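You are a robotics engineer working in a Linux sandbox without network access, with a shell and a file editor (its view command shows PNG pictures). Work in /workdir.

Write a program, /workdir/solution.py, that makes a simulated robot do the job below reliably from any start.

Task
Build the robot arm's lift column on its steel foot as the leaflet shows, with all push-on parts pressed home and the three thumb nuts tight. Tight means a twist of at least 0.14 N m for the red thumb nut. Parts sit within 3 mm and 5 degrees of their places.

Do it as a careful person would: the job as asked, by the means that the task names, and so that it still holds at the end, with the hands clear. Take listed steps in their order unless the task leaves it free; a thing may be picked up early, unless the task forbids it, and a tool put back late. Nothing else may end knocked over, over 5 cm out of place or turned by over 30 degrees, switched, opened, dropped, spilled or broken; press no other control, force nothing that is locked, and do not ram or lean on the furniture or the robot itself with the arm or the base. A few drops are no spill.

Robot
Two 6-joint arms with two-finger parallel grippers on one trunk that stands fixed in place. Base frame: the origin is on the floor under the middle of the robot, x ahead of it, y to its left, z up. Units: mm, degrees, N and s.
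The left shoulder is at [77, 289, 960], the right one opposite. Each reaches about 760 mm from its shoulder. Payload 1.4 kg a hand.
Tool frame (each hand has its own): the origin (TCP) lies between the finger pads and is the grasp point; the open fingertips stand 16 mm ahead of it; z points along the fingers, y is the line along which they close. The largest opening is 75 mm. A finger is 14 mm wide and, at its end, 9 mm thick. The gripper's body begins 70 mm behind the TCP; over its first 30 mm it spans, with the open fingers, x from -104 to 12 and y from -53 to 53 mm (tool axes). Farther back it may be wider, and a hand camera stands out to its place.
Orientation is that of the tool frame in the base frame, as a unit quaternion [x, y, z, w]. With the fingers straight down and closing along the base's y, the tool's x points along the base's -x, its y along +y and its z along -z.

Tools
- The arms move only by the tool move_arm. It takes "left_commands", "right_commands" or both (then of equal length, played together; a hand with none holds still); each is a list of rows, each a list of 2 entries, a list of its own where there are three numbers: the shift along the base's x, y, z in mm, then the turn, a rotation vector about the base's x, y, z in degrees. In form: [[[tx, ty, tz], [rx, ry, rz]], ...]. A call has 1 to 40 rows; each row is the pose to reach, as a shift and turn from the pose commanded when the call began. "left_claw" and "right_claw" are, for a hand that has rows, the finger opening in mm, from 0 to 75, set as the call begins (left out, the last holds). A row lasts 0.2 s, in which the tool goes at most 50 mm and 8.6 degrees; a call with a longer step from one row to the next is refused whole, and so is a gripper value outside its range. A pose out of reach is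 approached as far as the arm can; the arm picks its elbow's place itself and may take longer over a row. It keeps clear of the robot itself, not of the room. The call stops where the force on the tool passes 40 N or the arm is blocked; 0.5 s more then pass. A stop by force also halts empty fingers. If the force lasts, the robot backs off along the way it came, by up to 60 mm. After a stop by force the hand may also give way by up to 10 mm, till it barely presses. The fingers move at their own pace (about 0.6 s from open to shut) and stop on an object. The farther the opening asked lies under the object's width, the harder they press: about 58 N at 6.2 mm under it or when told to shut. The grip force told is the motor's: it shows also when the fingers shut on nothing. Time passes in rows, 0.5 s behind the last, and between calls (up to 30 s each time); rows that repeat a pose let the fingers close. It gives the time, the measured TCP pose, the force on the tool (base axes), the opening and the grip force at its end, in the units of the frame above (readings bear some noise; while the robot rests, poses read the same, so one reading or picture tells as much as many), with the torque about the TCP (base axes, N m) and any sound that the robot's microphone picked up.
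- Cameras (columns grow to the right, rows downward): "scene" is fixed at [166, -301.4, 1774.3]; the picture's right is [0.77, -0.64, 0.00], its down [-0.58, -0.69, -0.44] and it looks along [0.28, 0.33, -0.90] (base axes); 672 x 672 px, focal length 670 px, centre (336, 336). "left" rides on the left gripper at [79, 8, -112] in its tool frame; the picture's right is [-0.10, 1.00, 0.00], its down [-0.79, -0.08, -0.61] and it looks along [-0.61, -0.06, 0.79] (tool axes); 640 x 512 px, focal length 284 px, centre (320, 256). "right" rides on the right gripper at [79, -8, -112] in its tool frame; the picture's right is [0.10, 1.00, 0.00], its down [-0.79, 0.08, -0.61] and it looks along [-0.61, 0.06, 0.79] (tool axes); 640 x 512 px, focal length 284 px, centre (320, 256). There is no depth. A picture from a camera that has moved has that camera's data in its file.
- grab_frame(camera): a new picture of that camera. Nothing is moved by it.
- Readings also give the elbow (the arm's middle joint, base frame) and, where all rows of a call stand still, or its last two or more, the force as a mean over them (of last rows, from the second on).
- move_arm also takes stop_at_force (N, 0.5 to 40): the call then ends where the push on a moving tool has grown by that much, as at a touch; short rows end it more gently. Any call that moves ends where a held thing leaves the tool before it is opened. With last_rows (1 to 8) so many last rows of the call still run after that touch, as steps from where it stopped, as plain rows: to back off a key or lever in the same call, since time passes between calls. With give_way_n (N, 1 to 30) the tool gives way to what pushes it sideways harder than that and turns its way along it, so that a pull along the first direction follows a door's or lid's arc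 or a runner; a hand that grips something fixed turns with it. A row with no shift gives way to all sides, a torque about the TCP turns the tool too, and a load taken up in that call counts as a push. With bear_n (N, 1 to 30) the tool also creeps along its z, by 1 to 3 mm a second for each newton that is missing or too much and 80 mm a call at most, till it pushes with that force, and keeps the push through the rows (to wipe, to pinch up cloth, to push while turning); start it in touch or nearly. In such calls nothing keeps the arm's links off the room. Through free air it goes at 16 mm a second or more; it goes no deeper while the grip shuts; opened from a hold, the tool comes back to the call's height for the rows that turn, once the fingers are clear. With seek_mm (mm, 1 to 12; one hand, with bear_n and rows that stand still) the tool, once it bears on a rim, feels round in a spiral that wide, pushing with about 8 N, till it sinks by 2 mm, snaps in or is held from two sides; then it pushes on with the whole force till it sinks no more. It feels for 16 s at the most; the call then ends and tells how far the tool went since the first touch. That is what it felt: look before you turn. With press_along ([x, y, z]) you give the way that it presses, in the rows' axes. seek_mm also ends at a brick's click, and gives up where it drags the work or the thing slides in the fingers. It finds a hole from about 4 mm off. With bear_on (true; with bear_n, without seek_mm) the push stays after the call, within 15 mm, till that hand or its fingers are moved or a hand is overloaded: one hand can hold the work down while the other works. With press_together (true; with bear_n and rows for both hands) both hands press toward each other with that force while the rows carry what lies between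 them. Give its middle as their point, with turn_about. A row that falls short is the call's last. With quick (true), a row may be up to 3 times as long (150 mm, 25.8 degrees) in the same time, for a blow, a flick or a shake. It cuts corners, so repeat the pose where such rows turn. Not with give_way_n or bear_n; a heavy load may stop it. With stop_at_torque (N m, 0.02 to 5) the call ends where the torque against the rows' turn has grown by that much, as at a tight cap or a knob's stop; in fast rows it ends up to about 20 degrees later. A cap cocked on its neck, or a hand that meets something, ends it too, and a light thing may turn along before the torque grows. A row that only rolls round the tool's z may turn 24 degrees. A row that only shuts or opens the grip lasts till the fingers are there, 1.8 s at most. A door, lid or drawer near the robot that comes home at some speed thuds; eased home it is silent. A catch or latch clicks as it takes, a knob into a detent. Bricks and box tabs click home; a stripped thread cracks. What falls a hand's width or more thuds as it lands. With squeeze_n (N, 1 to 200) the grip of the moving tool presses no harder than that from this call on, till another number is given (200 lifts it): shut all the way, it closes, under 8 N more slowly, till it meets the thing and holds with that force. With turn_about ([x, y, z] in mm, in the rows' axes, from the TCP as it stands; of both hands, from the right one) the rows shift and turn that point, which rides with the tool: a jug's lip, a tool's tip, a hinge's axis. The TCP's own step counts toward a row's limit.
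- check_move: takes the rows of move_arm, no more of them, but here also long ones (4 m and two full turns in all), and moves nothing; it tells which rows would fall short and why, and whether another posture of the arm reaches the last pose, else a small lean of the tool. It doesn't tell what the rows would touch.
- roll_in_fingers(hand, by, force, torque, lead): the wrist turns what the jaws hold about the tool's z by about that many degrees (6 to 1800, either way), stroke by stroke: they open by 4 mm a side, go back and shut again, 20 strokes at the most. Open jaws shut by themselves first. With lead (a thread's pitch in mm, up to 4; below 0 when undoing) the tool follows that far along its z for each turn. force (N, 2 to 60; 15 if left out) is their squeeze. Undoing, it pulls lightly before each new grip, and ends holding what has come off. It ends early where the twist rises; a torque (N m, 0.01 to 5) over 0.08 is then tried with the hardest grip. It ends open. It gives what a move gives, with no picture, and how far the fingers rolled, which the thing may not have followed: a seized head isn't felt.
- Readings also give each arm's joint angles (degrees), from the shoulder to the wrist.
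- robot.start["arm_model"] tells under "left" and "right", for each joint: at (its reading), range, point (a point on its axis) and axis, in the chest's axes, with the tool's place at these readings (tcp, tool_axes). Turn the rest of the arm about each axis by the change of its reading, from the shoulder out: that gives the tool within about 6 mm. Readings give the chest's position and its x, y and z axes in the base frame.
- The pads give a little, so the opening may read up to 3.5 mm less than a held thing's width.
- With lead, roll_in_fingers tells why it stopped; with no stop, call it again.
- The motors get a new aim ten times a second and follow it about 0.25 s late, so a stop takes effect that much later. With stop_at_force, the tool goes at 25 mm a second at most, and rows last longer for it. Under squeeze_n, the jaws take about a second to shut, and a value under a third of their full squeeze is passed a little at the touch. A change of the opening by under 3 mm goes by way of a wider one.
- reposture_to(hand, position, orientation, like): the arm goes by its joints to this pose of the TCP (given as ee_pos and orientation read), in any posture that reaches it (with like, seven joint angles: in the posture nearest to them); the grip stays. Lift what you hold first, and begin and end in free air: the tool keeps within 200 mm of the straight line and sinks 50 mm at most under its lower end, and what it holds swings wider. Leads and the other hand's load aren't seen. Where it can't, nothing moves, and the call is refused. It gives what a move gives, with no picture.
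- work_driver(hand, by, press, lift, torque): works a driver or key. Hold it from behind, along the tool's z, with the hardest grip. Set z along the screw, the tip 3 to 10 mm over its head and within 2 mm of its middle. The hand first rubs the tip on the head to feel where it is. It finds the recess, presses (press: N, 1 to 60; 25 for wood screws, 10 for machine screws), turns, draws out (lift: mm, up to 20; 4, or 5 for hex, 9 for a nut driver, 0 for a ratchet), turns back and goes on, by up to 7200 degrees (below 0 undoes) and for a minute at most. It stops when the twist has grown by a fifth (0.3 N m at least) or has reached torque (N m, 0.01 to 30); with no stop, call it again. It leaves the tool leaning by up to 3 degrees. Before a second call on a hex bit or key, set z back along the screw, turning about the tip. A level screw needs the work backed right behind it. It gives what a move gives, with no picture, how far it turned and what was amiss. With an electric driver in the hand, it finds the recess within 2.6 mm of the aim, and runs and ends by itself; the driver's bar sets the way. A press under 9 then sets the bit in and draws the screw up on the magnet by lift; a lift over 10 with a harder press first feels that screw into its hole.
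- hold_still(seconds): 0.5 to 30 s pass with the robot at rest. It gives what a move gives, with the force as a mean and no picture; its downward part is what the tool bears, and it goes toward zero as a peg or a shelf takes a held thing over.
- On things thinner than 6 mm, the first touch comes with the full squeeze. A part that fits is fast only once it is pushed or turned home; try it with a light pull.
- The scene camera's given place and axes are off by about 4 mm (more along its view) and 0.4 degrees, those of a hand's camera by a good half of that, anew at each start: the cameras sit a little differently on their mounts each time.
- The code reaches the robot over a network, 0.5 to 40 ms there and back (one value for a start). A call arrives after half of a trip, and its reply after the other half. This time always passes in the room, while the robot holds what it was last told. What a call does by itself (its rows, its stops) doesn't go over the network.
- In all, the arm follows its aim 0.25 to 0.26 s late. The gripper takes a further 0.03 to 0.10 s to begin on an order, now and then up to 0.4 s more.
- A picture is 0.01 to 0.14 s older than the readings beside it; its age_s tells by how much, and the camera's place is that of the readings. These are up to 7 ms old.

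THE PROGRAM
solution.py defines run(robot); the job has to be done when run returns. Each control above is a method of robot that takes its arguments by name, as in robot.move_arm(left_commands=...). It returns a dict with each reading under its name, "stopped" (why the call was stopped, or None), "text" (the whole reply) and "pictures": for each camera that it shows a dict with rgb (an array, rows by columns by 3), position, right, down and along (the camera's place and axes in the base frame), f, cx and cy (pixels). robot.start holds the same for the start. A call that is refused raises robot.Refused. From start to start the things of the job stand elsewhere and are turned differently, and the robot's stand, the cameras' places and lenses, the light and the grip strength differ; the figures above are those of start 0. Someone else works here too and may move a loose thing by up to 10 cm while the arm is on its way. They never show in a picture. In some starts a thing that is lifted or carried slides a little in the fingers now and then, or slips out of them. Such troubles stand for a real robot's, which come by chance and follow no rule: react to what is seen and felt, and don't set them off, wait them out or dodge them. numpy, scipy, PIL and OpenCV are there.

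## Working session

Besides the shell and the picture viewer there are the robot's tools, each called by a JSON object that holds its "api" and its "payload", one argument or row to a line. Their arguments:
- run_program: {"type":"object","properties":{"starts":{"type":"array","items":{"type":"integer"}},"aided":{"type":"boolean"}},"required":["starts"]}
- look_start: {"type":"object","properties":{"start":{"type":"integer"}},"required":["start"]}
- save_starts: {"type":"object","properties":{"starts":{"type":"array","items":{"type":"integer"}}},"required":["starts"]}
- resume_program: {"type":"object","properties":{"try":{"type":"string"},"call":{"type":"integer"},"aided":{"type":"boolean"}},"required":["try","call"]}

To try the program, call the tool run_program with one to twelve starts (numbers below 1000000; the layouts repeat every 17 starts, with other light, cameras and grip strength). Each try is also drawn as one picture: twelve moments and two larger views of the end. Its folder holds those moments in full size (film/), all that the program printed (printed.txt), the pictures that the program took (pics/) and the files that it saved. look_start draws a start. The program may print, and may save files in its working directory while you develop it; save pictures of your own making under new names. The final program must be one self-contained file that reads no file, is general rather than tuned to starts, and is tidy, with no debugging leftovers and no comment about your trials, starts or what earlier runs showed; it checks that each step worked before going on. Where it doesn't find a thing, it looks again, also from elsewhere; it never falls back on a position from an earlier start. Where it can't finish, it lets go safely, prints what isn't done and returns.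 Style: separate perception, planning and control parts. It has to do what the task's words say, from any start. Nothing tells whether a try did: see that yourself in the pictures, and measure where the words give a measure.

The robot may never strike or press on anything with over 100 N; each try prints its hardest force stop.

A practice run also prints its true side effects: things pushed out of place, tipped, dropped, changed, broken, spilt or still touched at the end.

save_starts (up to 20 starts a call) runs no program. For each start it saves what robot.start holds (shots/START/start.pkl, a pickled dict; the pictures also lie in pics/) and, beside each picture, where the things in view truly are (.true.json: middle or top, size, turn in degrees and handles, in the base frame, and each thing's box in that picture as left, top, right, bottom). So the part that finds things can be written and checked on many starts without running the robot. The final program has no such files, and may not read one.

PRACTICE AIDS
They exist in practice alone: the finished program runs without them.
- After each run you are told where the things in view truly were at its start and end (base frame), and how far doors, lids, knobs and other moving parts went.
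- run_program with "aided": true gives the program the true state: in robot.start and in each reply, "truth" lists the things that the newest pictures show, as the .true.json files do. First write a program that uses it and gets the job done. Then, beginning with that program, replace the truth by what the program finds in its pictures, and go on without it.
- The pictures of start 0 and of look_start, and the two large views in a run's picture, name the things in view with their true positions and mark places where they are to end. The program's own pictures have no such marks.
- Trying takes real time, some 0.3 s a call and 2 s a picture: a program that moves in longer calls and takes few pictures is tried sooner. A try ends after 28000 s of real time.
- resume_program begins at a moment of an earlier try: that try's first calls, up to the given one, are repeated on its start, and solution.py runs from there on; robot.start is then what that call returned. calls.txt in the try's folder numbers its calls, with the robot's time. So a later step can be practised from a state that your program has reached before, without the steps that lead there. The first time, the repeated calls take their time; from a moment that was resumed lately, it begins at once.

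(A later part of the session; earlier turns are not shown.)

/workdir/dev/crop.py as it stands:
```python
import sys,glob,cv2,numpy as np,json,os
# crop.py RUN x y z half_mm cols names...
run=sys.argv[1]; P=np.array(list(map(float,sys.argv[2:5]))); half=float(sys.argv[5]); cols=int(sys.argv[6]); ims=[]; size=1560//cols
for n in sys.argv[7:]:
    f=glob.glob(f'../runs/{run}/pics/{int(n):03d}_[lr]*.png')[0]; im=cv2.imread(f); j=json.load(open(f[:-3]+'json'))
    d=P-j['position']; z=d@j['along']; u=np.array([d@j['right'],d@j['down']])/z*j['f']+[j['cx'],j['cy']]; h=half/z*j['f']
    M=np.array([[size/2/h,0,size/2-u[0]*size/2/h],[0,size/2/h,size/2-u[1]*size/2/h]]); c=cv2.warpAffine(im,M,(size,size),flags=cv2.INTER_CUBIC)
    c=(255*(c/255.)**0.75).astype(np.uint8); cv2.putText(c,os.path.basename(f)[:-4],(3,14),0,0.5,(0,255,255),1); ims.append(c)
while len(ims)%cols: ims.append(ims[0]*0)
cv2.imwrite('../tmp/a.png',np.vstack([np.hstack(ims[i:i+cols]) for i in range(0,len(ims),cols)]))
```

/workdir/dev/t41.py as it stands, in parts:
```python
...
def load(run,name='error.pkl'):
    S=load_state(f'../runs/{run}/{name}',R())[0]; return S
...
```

{"api": "run_program", "payload": {
  "starts": [161,152,137,139,143,132]
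}}

```text
start 161: the program ran to its end; ended at 1580 s after 880 calls; force stops 0; side effects: none; picture: runs/038_start161/film.png
truly, at the start (base frame, mm): column foot middle [448.0, 60.0, 838.0], turned -90.0 degrees; stepper motor middle [589.0, 143.0, 772.0], turned -88.0 degrees; orange carriage middle [377.0, 274.0, 751.0], turned -26.0 degrees; blue micro servo middle [396.0, -183.0, 758.0], turned 56.0 degrees; white top plate middle [581.0, 292.0, 749.0], turned -84.0 degrees; red-sealed ball bearing middle [451.0, -220.0, 746.0], turned -105.0 degrees; black bump stop middle [334.0, 100.0, 750.0], turned -2.0 degrees; flanged rod bearing middle [615.0, -218.0, 760.0], turned -68.0 degrees; black bump stop middle [356.0, -105.0, 750.0], turned -40.0 degrees; flanged rod bearing middle [543.0, -78.0, 760.0], turned 42.0 degrees; black bump stop middle [466.0, -269.0, 750.0], turned -88.0 degrees; flanged rod bearing middle [416.0, -76.0, 760.0], turned 168.0 degrees; blue shaft coupler middle [598.0, -98.0, 754.0], turned 13.0 degrees; threaded spindle middle [593.0, 5.0, 815.0], turned -90.0 degrees; limit switch module middle [529.0, -136.0, 755.0], turned -14.0 degrees; yellow pinion middle [597.0, -269.0, 748.0], turned -167.0 degrees
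truly, at the end (base frame, mm): column foot middle [450.0, 63.0, 838.0], turned -88.0 degrees; orange carriage middle [453.0, 63.0, 842.0], turned -89.0 degrees; blue micro servo middle [394.0, 62.0, 857.0], turned 91.0 degrees; white top plate middle [474.0, 63.0, 924.0], turned -88.0 degrees; red-sealed ball bearing middle [445.0, 63.0, 931.0], turned -73.0 degrees; black bump stop middle [503.0, 64.0, 825.0], turned 18.0 degrees; flanged rod bearing middle [444.0, 120.0, 853.0], turned -80.0 degrees; black bump stop middle [447.0, 5.0, 825.0], turned -33.0 degrees; flanged rod bearing middle [447.0, 5.0, 853.0], turned 52.0 degrees; flanged rod bearing middle [503.0, 64.0, 853.0], turned 92.0 degrees; threaded spindle middle [446.0, 63.0, 881.0], turned -105.0 degrees; yellow pinion middle [394.0, 62.0, 875.0], turned -158.0 degrees; purple hand wheel middle [446.0, 63.0, 952.0], turned -120.0 degrees; red thumb nut middle [444.0, 120.0, 933.0], turned 8.0 degrees; red thumb nut middle [447.0, 4.0, 933.0], turned -172.0 degrees; red thumb nut middle [503.0, 64.0, 933.0], turned 13.0 degrees
Trouble with the top plate: it isn't where it was.
The lift column is built.

start 152: the program ran to its end; ended at 1555 s after 834 calls; force stops 0; side effects: none; picture: runs/038_start152/film.png
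truly, at the start (base frame, mm): column foot middle [365.0, -29.0, 838.0], turned -88.0 degrees; stepper motor middle [554.0, -220.0, 772.0], turned 16.0 degrees; orange carriage middle [329.0, 189.0, 751.0], turned -51.0 degrees; blue micro servo middle [600.0, -308.0, 758.0], turned 165.0 degrees; white top plate middle [510.0, 176.0, 749.0], turned -89.0 degrees; red-sealed ball bearing middle [561.0, -144.0, 746.0], turned -101.0 degrees; black bump stop middle [323.0, -272.0, 750.0], turned -125.0 degrees; flanged rod bearing middle [269.0, -209.0, 760.0], turned 147.0 degrees; black bump stop middle [459.0, -313.0, 750.0], turned -79.0 degrees; black bump stop middle [535.0, -355.0, 750.0], turned 75.0 degrees; flanged rod bearing middle [430.0, -200.0, 760.0], turned -90.0 degrees; blue shaft coupler middle [375.0, -228.0, 754.0], turned -75.0 degrees; threaded spindle middle [543.0, -95.0, 815.0], turned -90.0 degrees; limit switch module middle [444.0, -358.0, 755.0], turned -49.0 degrees; yellow pinion middle [518.0, -300.0, 749.0], turned -17.0 degrees; purple hand wheel middle [687.0, -303.0, 752.0], turned 84.0 degrees
truly, at the end (base frame, mm): column foot middle [365.0, -29.0, 838.0], turned -88.0 degrees; stepper motor middle [356.0, -30.0, 780.0], turned -88.0 degrees; orange carriage middle [367.0, -29.0, 842.0], turned -88.0 degrees; blue micro servo middle [308.0, -31.0, 857.0], turned 92.0 degrees; white top plate middle [389.0, -29.0, 924.0], turned -88.0 degrees; red-sealed ball bearing middle [360.0, -30.0, 931.0], turned -88.0 degrees; flanged rod bearing middle [358.0, 29.0, 853.0], turned -171.0 degrees; flanged rod bearing middle [417.0, -27.0, 853.0], turned 120.0 degrees; flanged rod bearing middle [362.0, -87.0, 853.0], turned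 -72.0 degrees; threaded spindle middle [360.0, -30.0, 881.0], turned -73.0 degrees; limit switch module middle [308.0, -31.0, 811.0], turned 92.0 degrees; yellow pinion middle [308.0, -31.0, 875.0], turned 88.0 degrees; purple hand wheel middle [360.0, -30.0, 952.0], turned 136.0 degrees; red thumb nut middle [418.0, -27.0, 933.0], turned -86.0 degrees; red thumb nut middle [357.0, 29.0, 933.0], turned 100.0 degrees; red thumb nut middle [362.0, -87.0, 933.0], turned -38.0 degrees
The lift column is built.

start 137: the program ran to its end; ended at 1385 s after 719 calls; force stops 0; side effects: none; picture: runs/038_start137/film.png
truly, at the start (base frame, mm): column foot middle [352.0, -16.0, 838.0], turned -87.0 degrees; stepper motor middle [503.0, 81.0, 772.0], turned -90.0 degrees; orange carriage middle [316.0, 212.0, 751.0], turned 165.0 degrees; blue micro servo middle [446.0, -291.0, 758.0], turned 83.0 degrees; white top plate middle [481.0, 240.0, 749.0], turned -90.0 degrees; red-sealed ball bearing middle [438.0, -201.0, 746.0], turned 16.0 degrees; black bump stop middle [499.0, -261.0, 750.0], turned -119.0 degrees; flanged rod bearing middle [331.0, -187.0, 760.0], turned 14.0 degrees; black bump stop middle [235.0, 86.0, 750.0], turned 79.0 degrees; flanged rod bearing middle [312.0, -305.0, 760.0], turned -38.0 degrees; black bump stop middle [439.0, -148.0, 750.0], turned 143.0 degrees; flanged rod bearing middle [243.0, -297.0, 760.0], turned 5.0 degrees; blue shaft coupler middle [257.0, -243.0, 754.0], turned -141.0 degrees; threaded spindle middle [493.0, -45.0, 815.0], turned -90.0 degrees; limit switch module middle [239.0, -64.0, 755.0], turned 16.0 degrees; yellow pinion middle [504.0, -204.0, 749.0], turned 81.0 degrees
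truly, at the end (base frame, mm): column foot middle [352.0, -16.0, 838.0], turned -87.0 degrees; stepper motor middle [344.0, -17.0, 780.0], turned -87.0 degrees; orange carriage middle [355.0, -16.0, 842.0], turned -87.0 degrees; blue micro servo middle [296.0, -20.0, 857.0], turned 93.0 degrees; white top plate middle [376.0, -16.0, 924.0], turned -87.0 degrees; red-sealed ball bearing middle [348.0, -17.0, 931.0], turned 51.0 degrees; flanged rod bearing middle [351.0, -74.0, 853.0], turned 83.0 degrees; black bump stop middle [350.0, -75.0, 825.0], turned -19.0 degrees; flanged rod bearing middle [405.0, -13.0, 853.0], turned -113.0 degrees; black bump stop middle [405.0, -13.0, 825.0], turned 127.0 degrees; flanged rod bearing middle [344.0, 41.0, 853.0], turned -10.0 degrees; blue shaft coupler middle [348.0, -17.0, 810.0], turned -58.0 degrees; threaded spindle middle [348.0, -17.0, 881.0], turned -81.0 degrees; limit switch module middle [295.0, -20.0, 811.0], turned -87.0 degrees; yellow pinion middle [296.0, -20.0, 875.0], turned 102.0 degrees; purple hand wheel middle [348.0, -17.0, 952.0], turned 28.0 degrees
The lift column is built.

start 139: the program ran to its end; ended at 1894 s after 1039 calls; force stops 0; side effects: none; picture: runs/038_start139/film.png
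truly, at the start (base frame, mm): column foot middle [286.0, 44.0, 838.0], turned -93.0 degrees; stepper motor middle [426.0, 80.0, 772.0], turned 123.0 degrees; orange carriage middle [240.0, 251.0, 751.0], turned 102.0 degrees; blue micro servo middle [424.0, -302.0, 758.0], turned -12.0 degrees; white top plate middle [426.0, 227.0, 749.0], turned -90.0 degrees; red-sealed ball bearing middle [442.0, -190.0, 746.0], turned 120.0 degrees; black bump stop middle [362.0, -320.0, 750.0], turned 137.0 degrees; black bump stop middle [280.0, -114.0, 750.0], turned 11.0 degrees; flanged rod bearing middle [254.0, -260.0, 760.0], turned -12.0 degrees; black bump stop middle [297.0, -312.0, 750.0], turned -37.0 degrees; flanged rod bearing middle [369.0, -91.0, 760.0], turned 91.0 degrees; blue shaft coupler middle [261.0, -177.0, 754.0], turned -107.0 degrees; threaded spindle middle [443.0, -45.0, 815.0], turned -90.0 degrees; limit switch module middle [178.0, -225.0, 755.0], turned -12.0 degrees; yellow pinion middle [219.0, -79.0, 749.0], turned 128.0 degrees; purple hand wheel middle [381.0, -172.0, 752.0], turned 100.0 degrees
truly, at the end (base frame, mm): column foot middle [286.0, 44.0, 838.0], turned -93.0 degrees; stepper motor middle [277.0, 44.0, 780.0], turned -93.0 degrees; orange carriage middle [288.0, 44.0, 842.0], turned -93.0 degrees; blue micro servo middle [424.0, -302.0, 758.0], turned -12.0 degrees; white top plate middle [426.0, 227.0, 749.0], turned -90.0 degrees; red-sealed ball bearing middle [442.0, -190.0, 746.0], turned 120.0 degrees; black bump stop middle [284.0, 103.0, 825.0], turned -160.0 degrees; flanged rod bearing middle [278.0, -13.0, 853.0], turned -123.0 degrees; black bump stop middle [339.0, 41.0, 825.0], turned 63.0 degrees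; flanged rod bearing middle [339.0, 42.0, 853.0], turned 177.0 degrees; blue shaft coupler middle [281.0, 44.0, 810.0], turned 17.0 degrees; threaded spindle middle [281.0, 44.0, 881.0], turned -62.0 degrees; limit switch module middle [229.0, 48.0, 811.0], turned -94.0 degrees; yellow pinion middle [219.0, -79.0, 749.0], turned 128.0 degrees; purple hand wheel middle [381.0, -172.0, 752.0], turned 100.0 degrees; red thumb nut middle [478.0, -261.0, 748.0], turned 77.0 degrees
Trouble with the limit switch: the fingers have missed it.
Trouble with the limit switch: the fingers have missed it.
Stopped at the rod bearing: it can't be found.
Not fitted: rod bearing, servo, pinion, top plate, ball bearing, thumb nut, thumb nut, thumb nut, hand wheel.

start 143: the program ran to its end; ended at 1001 s after 557 calls; force stops 0; side effects: none; picture: runs/038_start143/film.png
truly, at the start (base frame, mm): column foot middle [467.0, 21.0, 838.0], turned -94.0 degrees; stepper motor middle [597.0, 87.0, 772.0], turned 73.0 degrees; orange carriage middle [373.0, 237.0, 751.0], turned 132.0 degrees; blue micro servo middle [453.0, -122.0, 758.0], turned -34.0 degrees; white top plate middle [555.0, 277.0, 749.0], turned 96.0 degrees; red-sealed ball bearing middle [439.0, -240.0, 746.0], turned -13.0 degrees; black bump stop middle [436.0, -316.0, 750.0], turned -158.0 degrees; flanged rod bearing middle [568.0, -247.0, 760.0], turned 61.0 degrees; black bump stop middle [338.0, -97.0, 750.0], turned 66.0 degrees; flanged rod bearing middle [388.0, -241.0, 760.0], turned 51.0 degrees; black bump stop middle [345.0, 16.0, 750.0], turned -137.0 degrees; flanged rod bearing middle [565.0, -147.0, 760.0], turned -108.0 degrees; blue shaft coupler middle [510.0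, -245.0, 754.0], turned -106.0 degrees; threaded spindle middle [593.0, -45.0, 815.0], turned -90.0 degrees; limit switch module middle [355.0, 67.0, 755.0], turned -51.0 degrees; yellow pinion middle [514.0, -113.0, 749.0], turned -55.0 degrees
truly, at the end (base frame, mm): column foot middle [467.0, 21.0, 838.0], turned -94.0 degrees; stepper motor middle [458.0, 21.0, 780.0], turned -94.0 degrees; orange carriage middle [470.0, 21.0, 842.0], turned -94.0 degrees; blue micro servo middle [453.0, -122.0, 758.0], turned -34.0 degrees; white top plate middle [555.0, 277.0, 749.0], turned 96.0 degrees; red-sealed ball bearing middle [439.0, -240.0, 746.0], turned -13.0 degrees; black bump stop middle [467.0, 80.0, 825.0], turned -156.0 degrees; flanged rod bearing middle [573.0, -256.0, 756.0], turned 55.0 degrees; flanged rod bearing middle [458.0, -36.0, 853.0], turned -44.0 degrees; black bump stop middle [520.0, 17.0, 825.0], turned -98.0 degrees; flanged rod bearing middle [520.0, 17.0, 853.0], turned -29.0 degrees; threaded spindle middle [462.0, 21.0, 881.0], turned -81.0 degrees; limit switch module middle [411.0, 25.0, 811.0], turned -95.0 degrees; yellow pinion middle [514.0, -113.0, 749.0], turned -55.0 degrees; purple hand wheel middle [689.0, -212.0, 752.0], turned 21.0 degrees; red thumb nut middle [530.0, 148.0, 748.0], turned 128.0 degrees
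Trouble with the limit switch: the fingers have missed it.
Trouble with the rod bearing: it slipped out of the fingers.
Trouble with the rod bearing: it slipped out of the fingers.
Stopped at the rod bearing: it is out of reach.
Not fitted: rod bearing, servo, pinion, top plate, ball bearing, thumb nut, thumb nut, thumb nut, hand wheel.

start 132: the program ran to its end; ended at 1515 s after 755 calls; force stops 0; side effects: none; picture: runs/038_start132/film.png
truly, at the start (base frame, mm): column foot middle [351.0, 166.0, 838.0], turned -86.0 degrees; stepper motor middle [480.0, 252.0, 772.0], turned 60.0 degrees; orange carriage middle [269.0, 384.0, 751.0], turned -126.0 degrees; blue micro servo middle [234.0, 107.0, 758.0], turned -85.0 degrees; white top plate middle [470.0, 374.0, 749.0], turned -89.0 degrees; red-sealed ball bearing middle [503.0, 52.0, 746.0], turned -8.0 degrees; black bump stop middle [220.0, 34.0, 750.0], turned -117.0 degrees; flanged rod bearing middle [232.0, 197.0, 760.0], turned 82.0 degrees; black bump stop middle [319.0, 25.0, 750.0], turned 65.0 degrees; flanged rod bearing middle [373.0, -93.0, 760.0], turned 7.0 degrees; black bump stop middle [356.0, -38.0, 750.0], turned 0.0 degrees; flanged rod bearing middle [439.0, 27.0, 760.0], turned 158.0 degrees; blue shaft coupler middle [512.0, -44.0, 754.0], turned -78.0 degrees; threaded spindle middle [493.0, 105.0, 815.0], turned -90.0 degrees; limit switch module middle [412.0, -141.0, 755.0], turned 23.0 degrees; yellow pinion middle [508.0, -168.0, 748.0], turned 50.0 degrees
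truly, at the end (base frame, mm): column foot middle [351.0, 166.0, 838.0], turned -86.0 degrees; stepper motor middle [343.0, 165.0, 780.0], turned -86.0 degrees; orange carriage middle [354.0, 166.0, 842.0], turned -86.0 degrees; blue micro servo middle [295.0, 162.0, 857.0], turned 94.0 degrees; white top plate middle [375.0, 167.0, 924.0], turned -86.0 degrees; red-sealed ball bearing middle [346.0, 166.0, 931.0], turned -13.0 degrees; black bump stop middle [404.0, 169.0, 825.0], turned 24.0 degrees; flanged rod bearing middle [404.0, 169.0, 853.0], turned 88.0 degrees; black bump stop middle [350.0, 108.0, 825.0], turned 74.0 degrees; flanged rod bearing middle [350.0, 108.0, 853.0], turned 1.0 degrees; black bump stop middle [342.0, 223.0, 825.0], turned 82.0 degrees; flanged rod bearing middle [342.0, 223.0, 853.0], turned 140.0 degrees; blue shaft coupler middle [346.0, 165.0, 810.0], turned -43.0 degrees; threaded spindle middle [346.0, 165.0, 881.0], turned -93.0 degrees; limit switch module middle [294.0, 163.0, 811.0], turned 93.0 degrees; yellow pinion middle [295.0, 162.0, 875.0], turned 133.0 degrees
The lift column is built.
```

```bash
cd /workdir; for s in 3 20 37; do python - $s <<'E'
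import json,glob,sys
for f in glob.glob(f'shots/{sys.argv[1]}/pics/*.true.json'):
    print(f,[(t['name'][8:11],t['centre'][:2]) for t in json.load(open(f))['things'] if 'rod' in t['name'] or 'nut' in t['name']])
E
done; cd runs/038_start139; ls pics/*.png | xargs -n1 basename | sed 's/.png//;s/_left/l/;s/_right/r/' | tr '\n' ' '; cat ../../src/43_find.py
```

```text
shots/3/pics/000_scene.true.json [('rod', [197.0, -275.0]), ('rod', [254.0, -260.0]), ('rod', [369.0, -91.0])]
shots/3/pics/000_right.true.json [('rod', [197.0, -275.0]), ('rod', [254.0, -260.0]), ('rod', [369.0, -91.0])]
shots/3/pics/000_left.true.json [('rod', [197.0, -275.0]), ('rod', [254.0, -260.0]), ('rod', [369.0, -91.0])]
000l 000r 000_scene 004l 006l 008l 011l 013l 017r 020r 022r 024r 027r 030r 032r 034r 037r 041l 043l 045l 049r 052r 054r 056r 058r 061r 063r 065r 067r 072l 074l 076l 078l 080l 083l 085l 087l 089l 091l 095r 097r 099r 1000l 1003l 1005l 1007l 1009l 1011l 1013l 1015l 1017l 1019l 1021l 1023l 1025l 1028r 102r 1030r 1032r 1034r 1036r 1038r 1040r 1042r 1047l 1049l 104r 1051l 1053l 1055l 1057l 1059l 1061l 1063l 1066r 1068r 106r 1070r 1072r 1074r 1076r 1078r 1081l 1083l 1085l 1087l 1089l 108r 1091l 1093l 1095l 110r 112r 115r 117r 119r 122r 127l 129l 131l 133l 136l 138l 140l 142l 144l 146l 149l 151l 153l 155l 159r 161r 163r 165r 167r 170r 172r 175l 178l 180l 182l 184l 186l 188l 190l 195r 197r 209r 212r 218r 219l 224r 225l 230r 231l 232l 239r 241r 254l 256l 265r 269l 271l 279r 282r 284r 290r 291l 293r 294l 300r 301l 302l 308r 310r 316r 317l 319r 320l 327r 328l 329l 334r 336r 343r 344l 346r 347l 350r 351l 357r 358l 359l 365l 367l 373l 374r 377l 378r 386l 387r 388l 392r 394r 401r 402l 406r 407l 416r 417l 418l 422r 425r 431r 432l 434r 435l 439r 440l 447r 448l 449l 454l 456l 463l 464r 466l 467r 472l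 473r 474l 480r 482r 484r 486r 488r 490r 492r 494r 496r 498r 500r 502r 504r 506r 508r 510r 513r 515r 517r 519r 521r 523r 525r 527r 529r 531r 533r 536l 539l 541l 543l 545l 547l 549l 551l 553l 555l 557l 559l 561l 563l 565l 567l 569l 571l 574l 576l 578l 580l 582l 584l 586l 588l 591l 594r 596r 598r 600r 602r 604r 606r 608r 612l 614l 616l 618l 620l 622l 624l 628r 631l 634r 636r 638r 640r 642r 644r 646r 649l 652l 654l 656l 658l 660l 662l 665r 667r 669r 675r 676l 680r 681l 693r 694l 695l 699r 701r 703r 705r 707r 709r 711r 713r 715r 717r 719r 721r 723r 725r 727r 729r 731r 734r 736r 738r 740r 742r 744r 746r 748r 750r 752r 754r 757l 759l 761l 763l 765l 767l 769l 772l 774l 776l 778l 780l 782l 784l 786l 788l 790l 792l 794l 796l 798l 800l 802l 804l 806l 808l 811l 814r 816r 818r 820r 822r 824r 826r 828r 832l 834l 836l 838l 840l 842l 844l 847l 850r 852r 854r 856r 858r 860r 862r 865l 867l 869l 871l 873l 875l 878r 881r 883r 890r 891l 895r 896l 899r 900l 907r 908l 909l 912r 914r 916r 918r 920r 922r 924r 926r 928r 930r 932r 934r 936r 938r 940r 942r 944r 946r 948r 951r 953r 955r 957r 959r 961r 963r 965r 967r 969r 972l 974l 976l 978l 980l 982l 984l 986l 988l 990l 992l 994l 996l 998l # ======================================================================================
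# Perception: finding things, and calibrating the arms by them
# ======================================================================================

@dataclass(eq=False)
class Thing:
    """Something that lies on the table. For a round one, the yaw of its pose means nothing."""
    kind: Kind
    pose: np.ndarray
    quality: float = 1
    seen: list = field(default_factory=list)


SURE, LIKELY = 0.76, 0.45
LEANING = 7.5


def colour_scores(view, kind, T, guesses, others=(), halo=0.6):
    """How far the picture has a kind's colours on it and not round it, at each of the guessed poses."""
    def shares(colour, spots, on_surface=kind is kind.part):
        spots = spots[view.shows(apply(T, spots), [(kind.shape, T, -1.0)] * on_surface + list(others))]
        return view.lookup(view.colours[colour], view.project(spots, guesses)) / 255

    on = [share.mean(1) for share in map(shares, kind.spots, kind.spots.values()) if share.size] or [np.zeros(len(guesses))]
    around = shares(next(iter(kind.spots)), kind.halo, True)
    return (np.mean(on, 0) + np.min(on, 0)) / 2 * (1 - halo * around.sum(1) / max(around.shape[1], 4))


def search(view, kind, T, shifts, yaws=(0,), others=()):
    """Of the poses made from T by these base-frame shifts and own yaws, the likeliest, with its score."""
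    best = (-1, T)
    for yaw in yaws:
        turned = T @ hinge(2, yaw)
        guesses = pose(shifts) @ turned
        scores = (edge_scores(view, alone(kind.shape), turned, guesses, others, 120)
                  + 0.6 * colour_scores(view, kind, turned, guesses, others))
        best = max(best, (scores.max(), guesses[scores.argmax()]), key=lambda pair: pair[0])
    return best


def judged(view, kind, result, others, trust=0):
    """A fit whose quality counts edges and colours alike. As shade spoils colours, they count as trust at least."""
    colour = colour_scores(view, kind, result.pose, result.pose[None], others)[0]
    return result._replace(quality=np.sqrt(result.quality * max(colour, trust)))


def locate(view, kind, T, reach, turn_reach=0, others=()):
    """Fits a thing that lies on the table within reach of T, turned by up to turn_reach."""
    pixel = np.linalg.norm(view.camera[:3, 3] - T[:3, 3]) / view.focal
    turn_reach = min(turn_reach, 180 / kind.symmetry) if kind.symmetry else 0
    for step in (max(2.5 * pixel, kind.part.radius / 12), 1.2 * pixel)[int(reach < 12 * pixel and turn_reach < 20):]:
        turn_step = np.clip(2 * np.degrees(step / kind.radius), 2, 15)
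        steps = np.arange(-int(reach / step), int(reach / step) + 1) * step
        yaws = np.arange(-int(turn_reach / turn_step), int(turn_reach / turn_step) + 1) * turn_step
        T = search(view, kind, T, grid(steps, steps, [0]), yaws, others)[1]
        reach, turn_reach = 1.5 * step, turn_step * bool(kind.symmetry)
    level = upright(T, TABLE + kind.rest if kind is kind.part else None)
    spread = [4, 4, 0.5 + kind.lean / 8, kind.lean, kind.lean, 6 if kind.symmetry else 1e-3]
    return judged(view, kind, fit([view], alone(kind.shape), T, spread, level, others, (3, 2, 2, 1.5)), others)


def relocate(view, kind, T, reach, others):
    """Fits a thing that is known to lie at about T, in a view from close by. Such a view tells
    well in which direction the thing lies, and badly how far off."""
    across = np.linalg.svd([T[:3, 3] + [0, 0, min(kind.height / 2, 20)] - view.camera[:3, 3]])[2][1:]
    steps = np.arange(-reach, reach + 0.1, 0.75)
    T = search(view, kind, T, grid(steps, steps) @ across, (0, -3, 3, -6, 6) if kind.symmetry else (0,), others)[1]

    def match(prior, lean):
        spread = [0.5, 0.5, 0.5, lean, lean, 4 if kind.symmetry else 1e-3]
        return fit([view], alone(kind.shape), prior, spread, None, others, (3, 2, 2, 1.5))

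    result = match(T, kind.lean)
    if kind.lean > LEANING > lean_of(result.pose):
        result = match(upright(result.pose), 0.3)
    return judged(view, kind, result, others, 0.45)


def showing(views, kind, T, others=()):
    """The views that show most of a thing, the best first."""
    points = apply(T, kind.shape.points[::len(kind.shape.points) // 30 + 1])
    views = [view for view in views if view.shows(points, others).mean() > 0.75]
    return sorted(views, key=lambda view: view.coarseness(T))


SWEEP_CORNER, SWEEP_SIZE, SWEEP_CELL = np.array([140, -540]), (380, 540), 2.0
SWEEP_PLACES = (SWEEP_CORNER + grid(*map(np.arange, SWEEP_SIZE)) * SWEEP_CELL).reshape(*SWEEP_SIZE, 2)


def top_down(views, colour, height):
    """A map of how far the views agree on a colour at this height above the table."""
    plane = np.array([[0, SWEEP_CELL, SWEEP_CORNER[0]], [SWEEP_CELL, 0, SWEEP_CORNER[1]], [0, 0, TABLE + height], [0, 0, 1]])
    total, cover = np.zeros((2, *SWEEP_SIZE), np.float32)
    for view in views:
        lens = np.array([[view.focal, 0, view.centre[0]], [0, view.focal, view.centre[1]], [0, 0, 1]])
        mapping, eye = lens @ inv(view.camera)[:3] @ plane, view.camera[:3, 3]
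        depth = mapping[2, 0] * np.arange(SWEEP_SIZE[1]) + mapping[2, 1] * np.arange(SWEEP_SIZE[0])[:, None] + mapping[2, 2]
        has, clear = (cv2.warpPerspective(image, mapping, SWEEP_SIZE[::-1], flags=cv2.INTER_LINEAR | cv2.WARP_INVERSE_MAP)
                      for image in (view.colours[colour], view.clear))
        weight = clear / 255 * (depth > 30) * (SWEEP_PLACES[..., 0] > shadow_edge(eye)) * (300 / depth.clip(200)) ** 3
        total += weight * has / 255
        cover += weight
    return total / (cover + 0.05)


def find_mat(views):
    """The corners (least and greatest x and y) of the work mat."""
    green = cv2.morphologyEx(np.uint8(top_down(views, "green", 0) > 0.4), cv2.MORPH_OPEN, np.ones((5, 5)))
    _, labels, stats, _ = cv2.connectedComponentsWithStats(green)
    places = SWEEP_PLACES[labels == 1 + stats[1:, cv2.CC_STAT_AREA].argmax()]
    return np.percentile(places, (0.1, 99.9), axis=0)


def find_leaflet(views):
    """The pose of the leaflet that leans at the back of the mat."""
    width = int(LEAFLET_WIDTH / SWEEP_CELL)
    green = top_down(views, "green", 0)
    paper, front = cv2.blur(top_down(views, "grey", 0) - green, (width, 11)), cv2.blur(green, (width, 5))
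    edge = SWEEP_PLACES[np.unravel_index((np.roll(paper, -5, 0) + np.roll(front, 3, 0)).argmax(), SWEEP_SIZE)]
    rough, steps = pose([*edge, TABLE]), np.arange(-12, 13, 2)
    guesses = nudge(rough, grid(steps, steps, [0], [0], [0], steps / 3))
    start = guesses[sum(edge_scores(view, alone(PAGE), rough, guesses) for view in views).argmax()]
    return upright(fit(views, alone(PAGE), start, [10, 10, 0.3, 0.05, 0.05, 3], reaches=(4, 3, 2, 2)).pose, TABLE)


def surroundings(mat, leaflet):
    """The space behind and beside the mat, where other people's things may stand, as a body."""
    (_, right), (far, left) = mat
    boxes = [box(max(far, leaflet[0, 3] + 110) + 15, 1200, -900, 900, 0, 900)]
    for near, distance, height in ((150, 80, 35), (150, 125, 240), (340, 170, 285), (leaflet[0, 3] - 10, 90, 285)):
        boxes += [box(near, 1200, -900, right - distance, 0, height), box(near, 1200, left + distance, 900, 0, height)]
    return Shape(prisms=boxes), pose((0, 0, TABLE))


def colour_peaks(views, kind, count, allowed=1):
    """The places on the table where the views best agree on a patch of a kind's colours."""
    heat = 0
    for colour, spots in kind.spots.items():
        if colour != "not red":
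            share = top_down(views, colour, kind.rest + spots[:, 2].max()) * np.float32(allowed)
            size = max(0.8 * np.linalg.norm(spots[:, :2], axis=1).mean(), 7) / SWEEP_CELL
            share = cv2.GaussianBlur(share, (0, 0), size)
            xx, yy, xy = (cv2.Sobel(share, -1, *order, scale=size ** 2 / 4) for order in ((2, 0), (0, 2), (1, 1)))
            heat += (-(xx + yy) / 2 - np.hypot((xx - yy) / 2, xy)) * (np.float32(allowed) > 0)
    cells = np.argwhere((heat == cv2.dilate(heat, np.ones((13, 13)))) & (heat > 0.01))
    return [pose([*SWEEP_PLACES[tuple(cell)], TABLE + kind.rest]) for cell in cells[np.argsort(-heat[tuple(cells.T)])[:count]]]


def plug_scores(views, T, others):
    """For each quarter turn of the motor at T, how likely the views make it that its plug is there."""
    scores = []
    for turned in T @ hinge(2, np.arange(4) * 90):
        points, shares = apply(turned, MOTOR_PLUG), [(0.4, 2)]
        for view in views:
            seen = view.project(points[view.shows(points, [(MOTOR.shape, turned, -0.3), *others])])
            shares += [(share / 255, view.coarseness(T) ** -2) for share in view.lookup(view.colours["grey"], seen)]
        scores.append(np.average(np.array(shares)[:, 0], weights=np.array(shares)[:, 1]))
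    return np.array(scores)


def recognise(views, kind, T, others):
    """A thing of this kind near T, as the views that show it best have it; or None."""
    thing, qualities, views = Thing(kind, T), [], showing(views, kind, T, others)
    for view in views[:4]:
        result = locate(view, kind, thing.pose, *((10, 8) if thing.seen else (8 + kind.part.radius / 3, 180)), others)
        if kind in (CARRIAGE, PLATE) and not thing.seen and LIKELY - 0.1 < result.quality < 0.8:
            turned = [locate(view, kind, result.pose @ hinge(2, yaw), 12, 8, others) for yaw in (90, 180, 270)]
            result = max(result, *turned, key=lambda other: other.quality)
        qualities.append(result.quality)
        if result.quality > LIKELY:
            thing.pose = thing.pose if thing.seen else result.pose
            thing.seen.append((view, result.pose))
        if len(qualities) > 1 and (max(qualities) < LIKELY - 0.1 or sorted(qualities)[-2] > SURE):
            break
    if not thing.seen:
        return None
    thing.quality = np.mean(sorted(qualities + [LIKELY])[-2:])
    if kind is MOTOR:
        scores = plug_scores(views, thing.pose, others)
        quarter = hinge(2, 90 * scores.argmax())
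        thing.pose, thing.seen = thing.pose @ quarter, [(view, T @ quarter) for view, T in thing.seen]
        thing.quality = min(thing.quality, LIKELY + 0.05 + np.ptp(np.sort(scores)[-2:]) * 0.7)
    return thing


def beside(mat, places):
    return np.linalg.norm(places - places.clip(*mat), axis=-1)


def open_ground(known, mat, highest=3):
    """A map of how likely each place of the table is to hold a thing that isn't known yet."""
    free = Terrain(known, platform=PLATFORM).levels[2][cell_of(SWEEP_PLACES)] < TABLE + highest
    return free * np.clip(1.3 - beside(mat, SWEEP_PLACES) / 60, 0.2, 1)


def detect(views, wanted, known, mat):
    """Finds things on the table, given how many of each kind are wanted and the bodies that are known."""
    others, finds = [(shape, T, 1.0) for shape, T in known + [(PLATFORM, np.eye(4))]], []
    ground, allowed = Terrain(known, platform=PLATFORM), open_ground(known, mat)
    for kind in sorted(wanted, key=lambda kind: "not green" in kind.spots):
        for thing in (thing for thing in finds if "not green" in kind.spots and thing.quality > SURE):
            allowed[np.linalg.norm(SWEEP_PLACES - thing.pose[:2, 3], axis=2) < 0.8 * thing.kind.radius + 6] = 0
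        for T in colour_peaks(views, kind, wanted[kind] + (4 if len(wanted) > 3 else 9), allowed):
            if sum(thing.quality > SURE and thing.kind is kind for thing in finds) < wanted[kind] + (kind is NUT):
                thing = recognise(views, kind, T, others)
                if thing and ground.room(apply(raised(thing.pose, 9), kind.shape.surface * [0.8, 0.8, 0])[None], 0)[0] >= 0:
                    finds.append(thing)
    for bearing in [thing for thing in finds if thing.kind is BEARING and thing.quality > 0.55]:
        finds = [thing for thing in finds if thing.kind is not NUT or np.linalg.norm(gap(thing.pose, bearing.pose)[:2]) > 10]
    finds.sort(key=lambda thing: -thing.quality)
    places = np.array([thing.pose[:2, 3] for thing in finds]).reshape(-1, 2)
    slots = [kind for kind, count in wanted.items() for _ in range(count)]
    merit, choice = np.zeros((len(slots), len(finds))), {}
    for thing, place in zip(finds, places):
        first = np.argmax(np.linalg.norm(places - place, axis=1) < max(17, 0.8 * thing.kind.radius))
        for slot in (slot for slot, kind in enumerate(slots) if kind is thing.kind and (slot, first) not in choice):
            merit[slot, first], choice[slot, first] = thing.quality - LIKELY - 0.25 * (beside(mat, place) > 30), thing
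    detect.finds = finds  #dev
    return [choice[pair] for pair in zip(*linear_sum_assignment(merit.clip(0), maximize=True)) if merit[pair] > 0]


def detect_fallen(views, kind, hints, known, mat):
    """Finds a part that may have dropped near one of the hints, however it has come to lie. The list holds one or none."""
    others, ground = [(shape, T, 1.0) for shape, T in known + [(PLATFORM, np.eye(4))]], Terrain(known, platform=PLATFORM)
    finds = []
    for T in [*hints, *colour_peaks(views, kind, 4, open_ground(known, mat, 10))]:
        for floor in {ground.levels[0][cell_of(apply(T, kind.halo * share))].max() for share in (0.1, 0.8)}:
            for way in kind.fallen if floor > TABLE else [kind] + kind.fallen[1:]:
                finds += filter(None, [recognise(views, way, upright(T, floor + way.rest), others)])
    log("fallen", *[(t.kind.name[-5:], t.quality, t.pose[:3, 3]) for t in sorted(finds, key=lambda t: -t.quality)[:4]])  #dev
    return sorted(finds, key=lambda thing: -thing.quality)[:1]


def match_foot(view, T, angle, bodies=alone(FOOT)):
    """Fits the foot, with what is built on it, in a view whose pose may be off by so many degrees."""
    start = swing_search(view, bodies, T, angle)
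    return fit([view], bodies, start, [30, 30, 30, 10, 10, 10], reaches=(8, 6, 4, 4, 3, 2, 2, 1.5))


def spot_foot(view, mat):
    """The pose in which a view shows the foot standing on the mat, or None."""
    fits = []
    for T in colour_peaks([view], STAND, 3, beside(mat, SWEEP_PLACES) == 0):
        steps = np.arange(-48, 49, 6)
        score, T = search(view, STAND, T, grid(steps, steps, [0]), np.arange(0, 180, 6))
        if score > 0.4:
            fits += [match_foot(view, T @ hinge(2, yaw), 2) for yaw in (0, 90, 180, 270)]
    for T, quality, edges, _ in sorted(fits, key=lambda result: -result.quality):
        if quality > 0.52 and edges > 400 and lean_of(T) < 12 and abs(T[2, 3] - TABLE) < 45 and beside(mat, T[:2, 3]) == 0:
            return upright(T, TABLE)
    return None


def sight(view, thing, seen):
    """Notes where a view shows a thing, for the calibration."""
    marks = np.array([(0, 0, min(0.7 * thing.kind.height, 25))])
    if thing.kind is STAND:
        marks = np.vstack([grid((-80, 0, 80), (-65, 75), [7]), on_rods(75), on_rods(180)])
    pixels = view.project(marks, seen)
    view.sightings.append((thing, marks[view.inside(pixels)], pixels[view.inside(pixels)]))


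def calibrate(arms, views):
    """Fits the errors of both arms, and the places of the things, to all sightings."""
    things = list({thing: 0 for view in views for thing, *_ in view.sightings})
    n, shifts = len(ARM_ERROR_SPREAD), pose(np.eye(3)[:2] * 0.1)
    stiffness = 1 / np.r_[ARM_ERROR_SPREAD, ARM_ERROR_SPREAD, np.tile([30, 30, 10], len(things))] ** 2
    for tolerance in (30, 5, 2, 1.5):
        normal = np.diag(stiffness)
        pull = -stiffness * np.r_[arms[0].errors, arms[1].errors, np.zeros(3 * len(things))]
        for view in (view for view in views if view.sightings):
            errors = view.arm.errors + 0.1 * np.eye(n + 1, n)
            cameras = view.arm.true_pose(view.joints, view.play, errors) @ view.arm.mount(errors)
            rows, misses, noise = [], [], []
            for thing, marks, pixels in view.sightings:
                moved = np.array([*(shifts @ thing.pose), thing.pose @ hinge(2, 0.1)])
                seen = apply(np.vstack([inv(cameras[-1]) @ moved, inv(cameras) @ thing.pose]), marks)
                seen = (seen[..., :2] / seen[..., 2:] * view.focal + view.centre).reshape(len(seen), -1)
                slopes, row = (seen[:-1] - seen[-1]).T / 0.1, np.zeros((pixels.size, len(stiffness)))
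                row[:, 2 * n + 3 * things.index(thing):][:, :3] = slopes[:, :3]
                row[:, n * arms.index(view.arm):][:, :n] = slopes[:, 3:]
                rows.append(row)
                misses.append(pixels.ravel() - seen[-1])
                noise += [0.3 * (1 + (misses[-1] ** 2).mean() / tolerance ** 2) ** 2] * pixels.size
            rows = np.vstack(rows)
            wobble = rows[:, n * arms.index(view.arm):][:, :6] * 0.08
            weighted = np.linalg.solve(np.diag(noise) + wobble @ wobble.T, rows).T
            normal += weighted @ rows
            pull += weighted @ np.concatenate(misses)
        step = np.linalg.solve(normal, pull)
        for arm, change in zip(arms, step[:2 * n].reshape(2, n)):
            arm.errors = arm.errors + change
        for thing, (x, y, yaw) in zip(things, step[2 * n:].reshape(-1, 3)):
            thing.pose = pose((x, y, 0)) @ thing.pose @ hinge(2, yaw)
    for view in views:
        view.arm.place_view(view)
```

View /workdir/runs/038_start139/film.png

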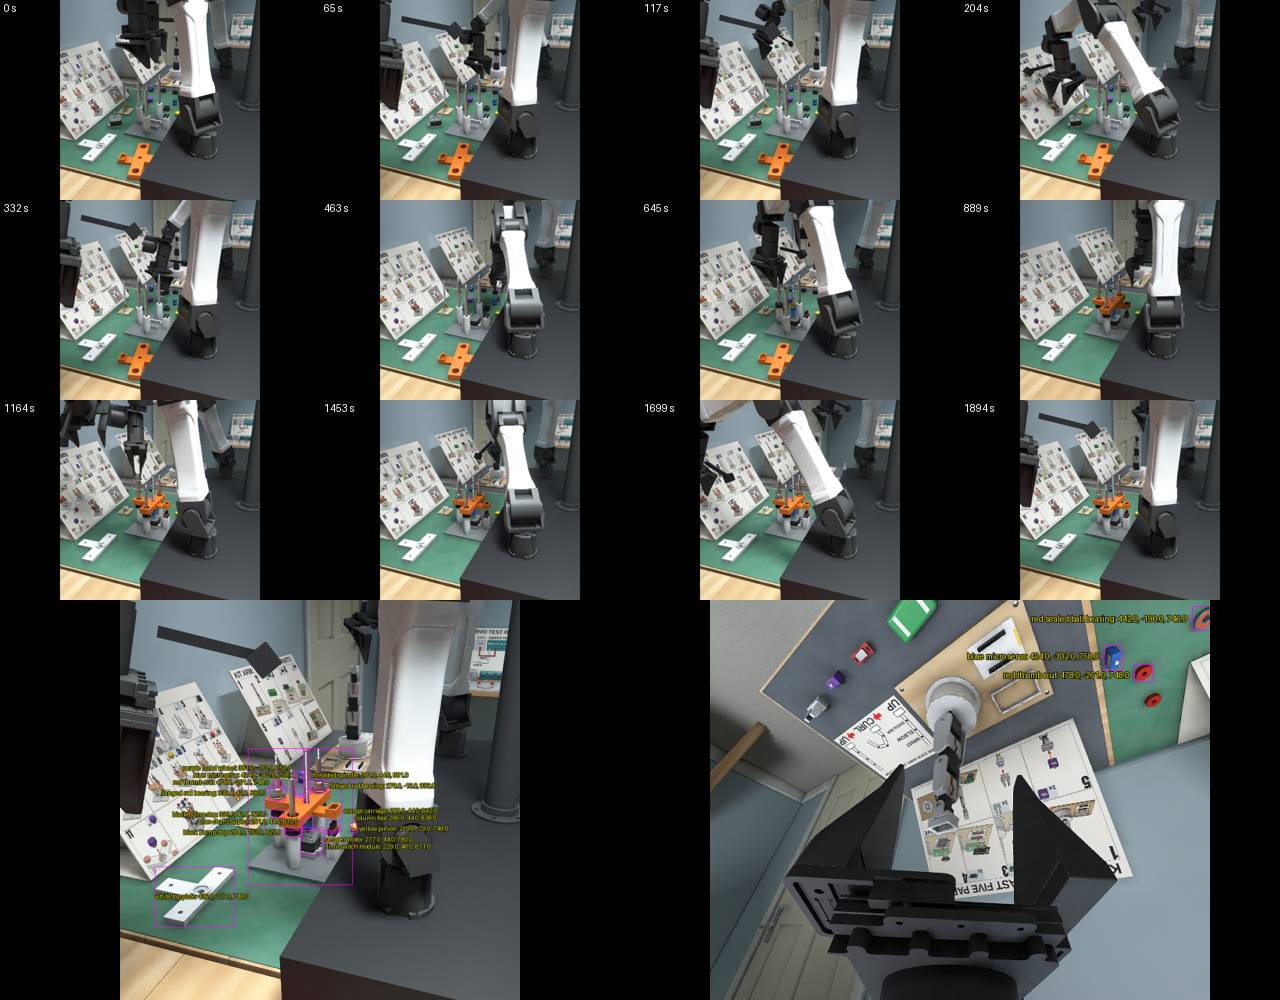

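```bash
cd /workdir/dev; cat > near.py <<'E'
import sys,glob,numpy as np,json,os
# near.py RUN x y z lo hi n : the nearest pictures that show the point
run=sys.argv[1]; P=np.array(list(map(float,sys.argv[2:5]))); lo,hi,n=map(int,sys.argv[5:8]); out=[]
for f in glob.glob(f'../runs/{run}/pics/*_[lr]*.json'):
    k=int(os.path.basename(f).split('_')[0]); j=json.load(open(f)); d=P-j['position']; z=d@j['along']
    if not lo<=k<=hi or z<20: continue
    u=np.array([d@j['right'],d@j['down']])/z*j['f']+[j['cx'],j['cy']]; e=j['position']; edge=max(e[0]+(152-e[0])*(e[2]-P[2])/max(e[2]-880,1),152)
    if 15<u[0]<625 and 15<u[1]<330 and P[0]>edge and k: out.append((np.linalg.norm(d),k))
print(*sorted(k for _,k in sorted(out)[:n]))
E
python near.py 038_start139 197 -275 760 0 1100 400; python crop.py 038_start139 197 -275 760 70 6 $(python near.py 038_start139 197 -275 760 0 200 12) $(python near.py 038_start139 197 -275 760 200 1100 12)
```

```text
4 13 32 34 61 115 119 127 131 133 175 219 225 231 232 239 241 254 256 269 271 282 284 291 294 301 302 317 320 328 329 344 347 351 358 359 365 392 394 401 402 406 407 417 418 432 435 440 448 449 463 466 472 474 480 482 502 539 591 606 612 614 631 649 652 676 681 694 695 699 701 759 811 826 832 834 847 865 867 881 883 891 896 899 900 907 908 909 912 914 974 1025 1040 1047 1049 1063 1081 1083
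```

View /workdir/tmp/a.png

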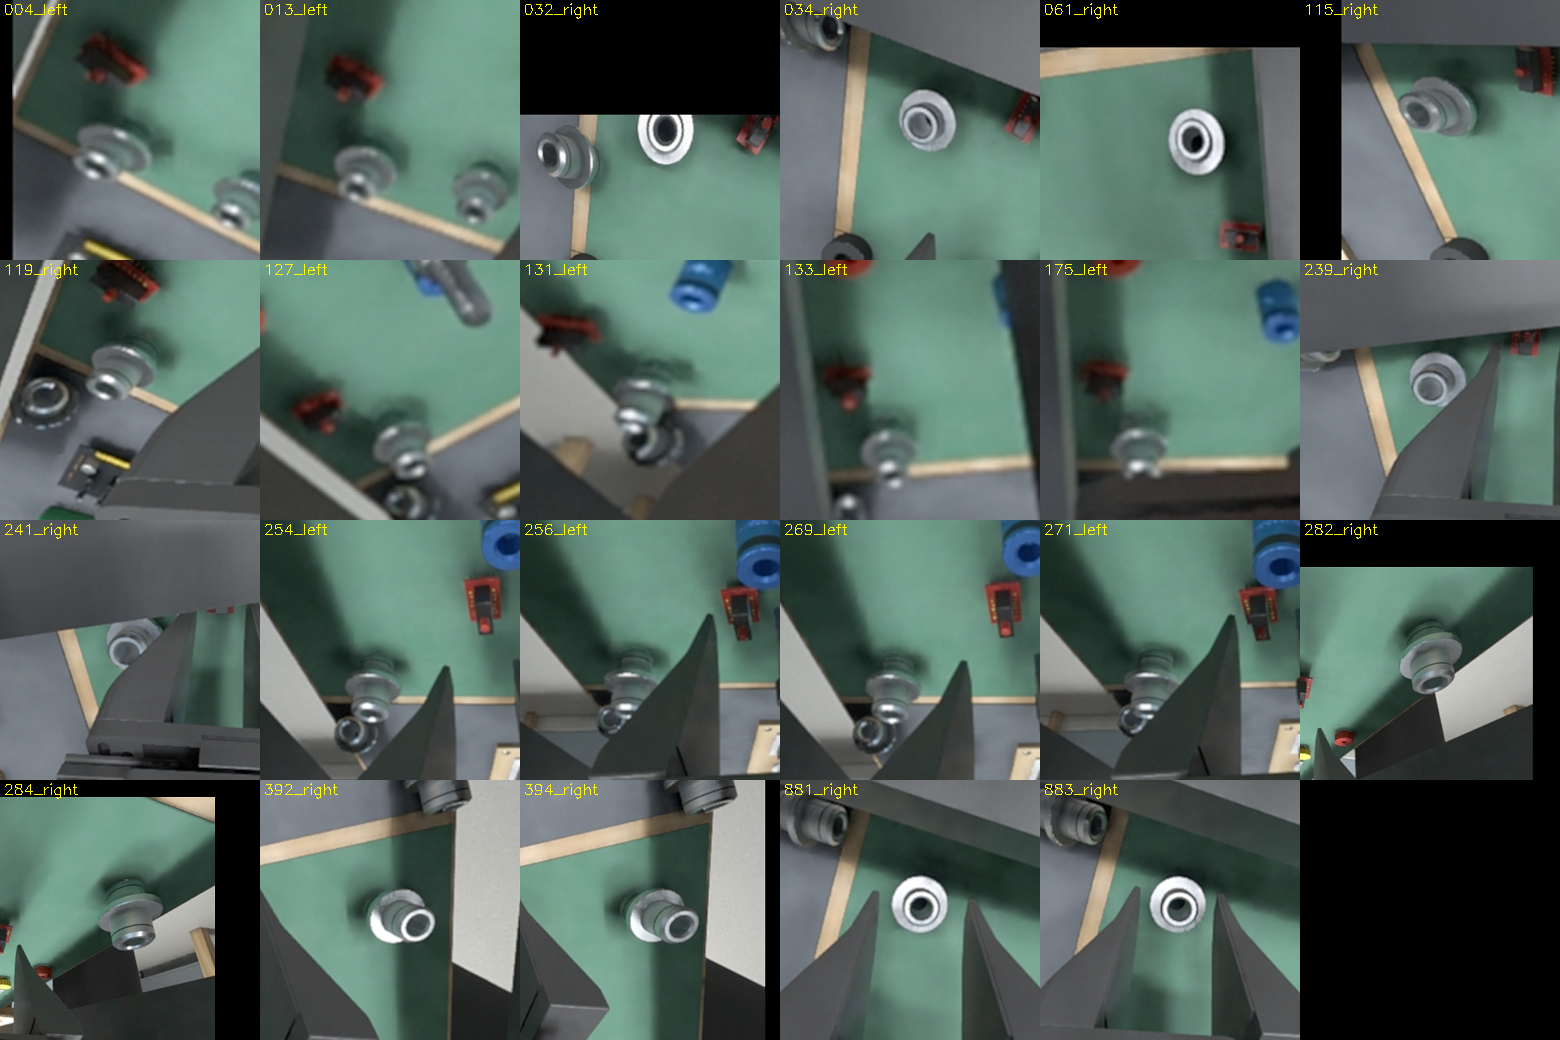

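```bash
cd /workdir/dev; python near.py 038_start139 175 -340 760 0 1100 400; python crop.py 038_start139 180 -330 760 90 6 4 13 17 20 22 24 27 30 32 34 61 115 119 133 239 392 881 912 914 1040 1047 1063 1081 1083; cat ../src/58_vantage.py
```

```text
13 34 119 127 131 133 219 225 231 232 239 241 254 256 269 271 291 294 301 302 317 320 328 329 344 347 351 358 359 365 392 394 401 402 406 407 417 418 432 435 440 448 449 480 591 606 612 614 631 649 676 681 694 695 699 811 826 832 834 847 865 881 883 891 896 900 908 909 912 1025 1040 1047 1049 1063 1081
# ======================================================================================
# Planning: where to look from
# ======================================================================================

def viewpoint(arm, target, azimuth, elevation, distance, above=12, aside=0):
    """Tool poses whose camera looks at target along azimuth and elevation (downward), and has it
    about so many degrees above and aside of the picture's middle."""
    T = tool_at((0, 0, 0), azimuth + aside, 52 - elevation + above)
    sight = (hinge(2, azimuth) @ hinge(1, elevation))[..., :3, 0]
    return pose(target - np.asarray(distance)[..., None] * sight - T[..., :3, :3] @ arm.mount()[:3, 3], T[..., :3, :3])


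def bearing_from(arm, place):
    way = np.subtract(place[:2], shoulder(arm.side)[:2])
    return np.degrees(np.arctan2(way[1], way[0]))


def overlook(terrain, arm, target, nearest=170, swing=0):
    """The tool pose that gives a near and steep view of target, looking about so many degrees
    aside of the way from the shoulder; or None."""
    options = grid(np.arange(-60, 61, 20), (85, 75, 63, 52, 42, 32), nearest * 1.13 ** np.arange(9), (5, 15, 25))
    turned, elevation, distance, above = options.T
    tools = viewpoint(arm, target, bearing_from(arm, target) + swing + turned, elevation, distance, above)
    cost = distance / np.sin(np.radians(elevation)) * (1 + abs(turned) / 400 + abs(above - 25) / 100)
    q, slack = arm.solve(tools)
    in_sight = shadow_edge((tools @ arm.mount())[:, :3, 3]) < max(target[0] - 35, PLATFORM_EDGE + 3)
    order = [k for k in np.argsort(cost) if slack[k] > 5 and in_sight[k]]
    for batch in np.array_split(order, len(order) // 20 + 1) if order else ():
        roomy = arm_room(terrain, arm.side, q[batch], OPEN) > ROOMY
        if roomy.any():
            return tools[batch[roomy.argmax()]]
    return None


def vantage(terrain, arm, kind, part, blockers, eye, shunned):
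    """The tool pose from which an arm's camera best tells how far from eye a part is, or None.
    It keeps away from the places in shunned."""
    target = apply(part, [(0, 0, min(kind.height / 2, 12))])[0]
    depth = unit(target - eye)
    options = grid(np.arange(-160, 161, 20), (14, 28, 44, 60), (170, 210, 260, 330), (0, 20), (-24, 0, 24))
    tools = viewpoint(arm, target, *options.T)
    q, slack = arm.solve(tools)
    usable = slack > 5
    for place in shunned:
        usable &= unit((tools @ arm.mount())[:, :3, 3] - target) @ unit(place - target) < np.cos(np.radians(25))
    options, tools, q = options[usable], tools[usable], q[usable]
    roomy = arm_room(terrain, arm.side, q, OPEN) >= ROOMY if len(q) else []
    best, tried = (0, None), set()
    for option, T in sorted(zip(options[roomy].tolist(), tools[roomy]), key=lambda pair: (pair[0][2], abs(pair[0][4]))):
        if tuple(option[:2]) not in tried:
            tried.add(tuple(option[:2]))
            view = View(arm.robot.start["pictures"][arm.name], T @ arm.mount(), [(hand_shape(OPEN), T, 3)])
            points, _, normals = view.outline(alone(kind.shape), part, blockers)
            pull = view.leverage(part, points, normals)[:, :3] @ part[:3, :3].T @ depth
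            merit = pull @ pull / (len(pull) + 60) * (0.75 if option[1] < 20 else 1)
            if merit > best[0] and len(pull) > 12:
                best = (merit, T)
    log("vantage", best[0], len(tried))  #dev
    return best[1]
```

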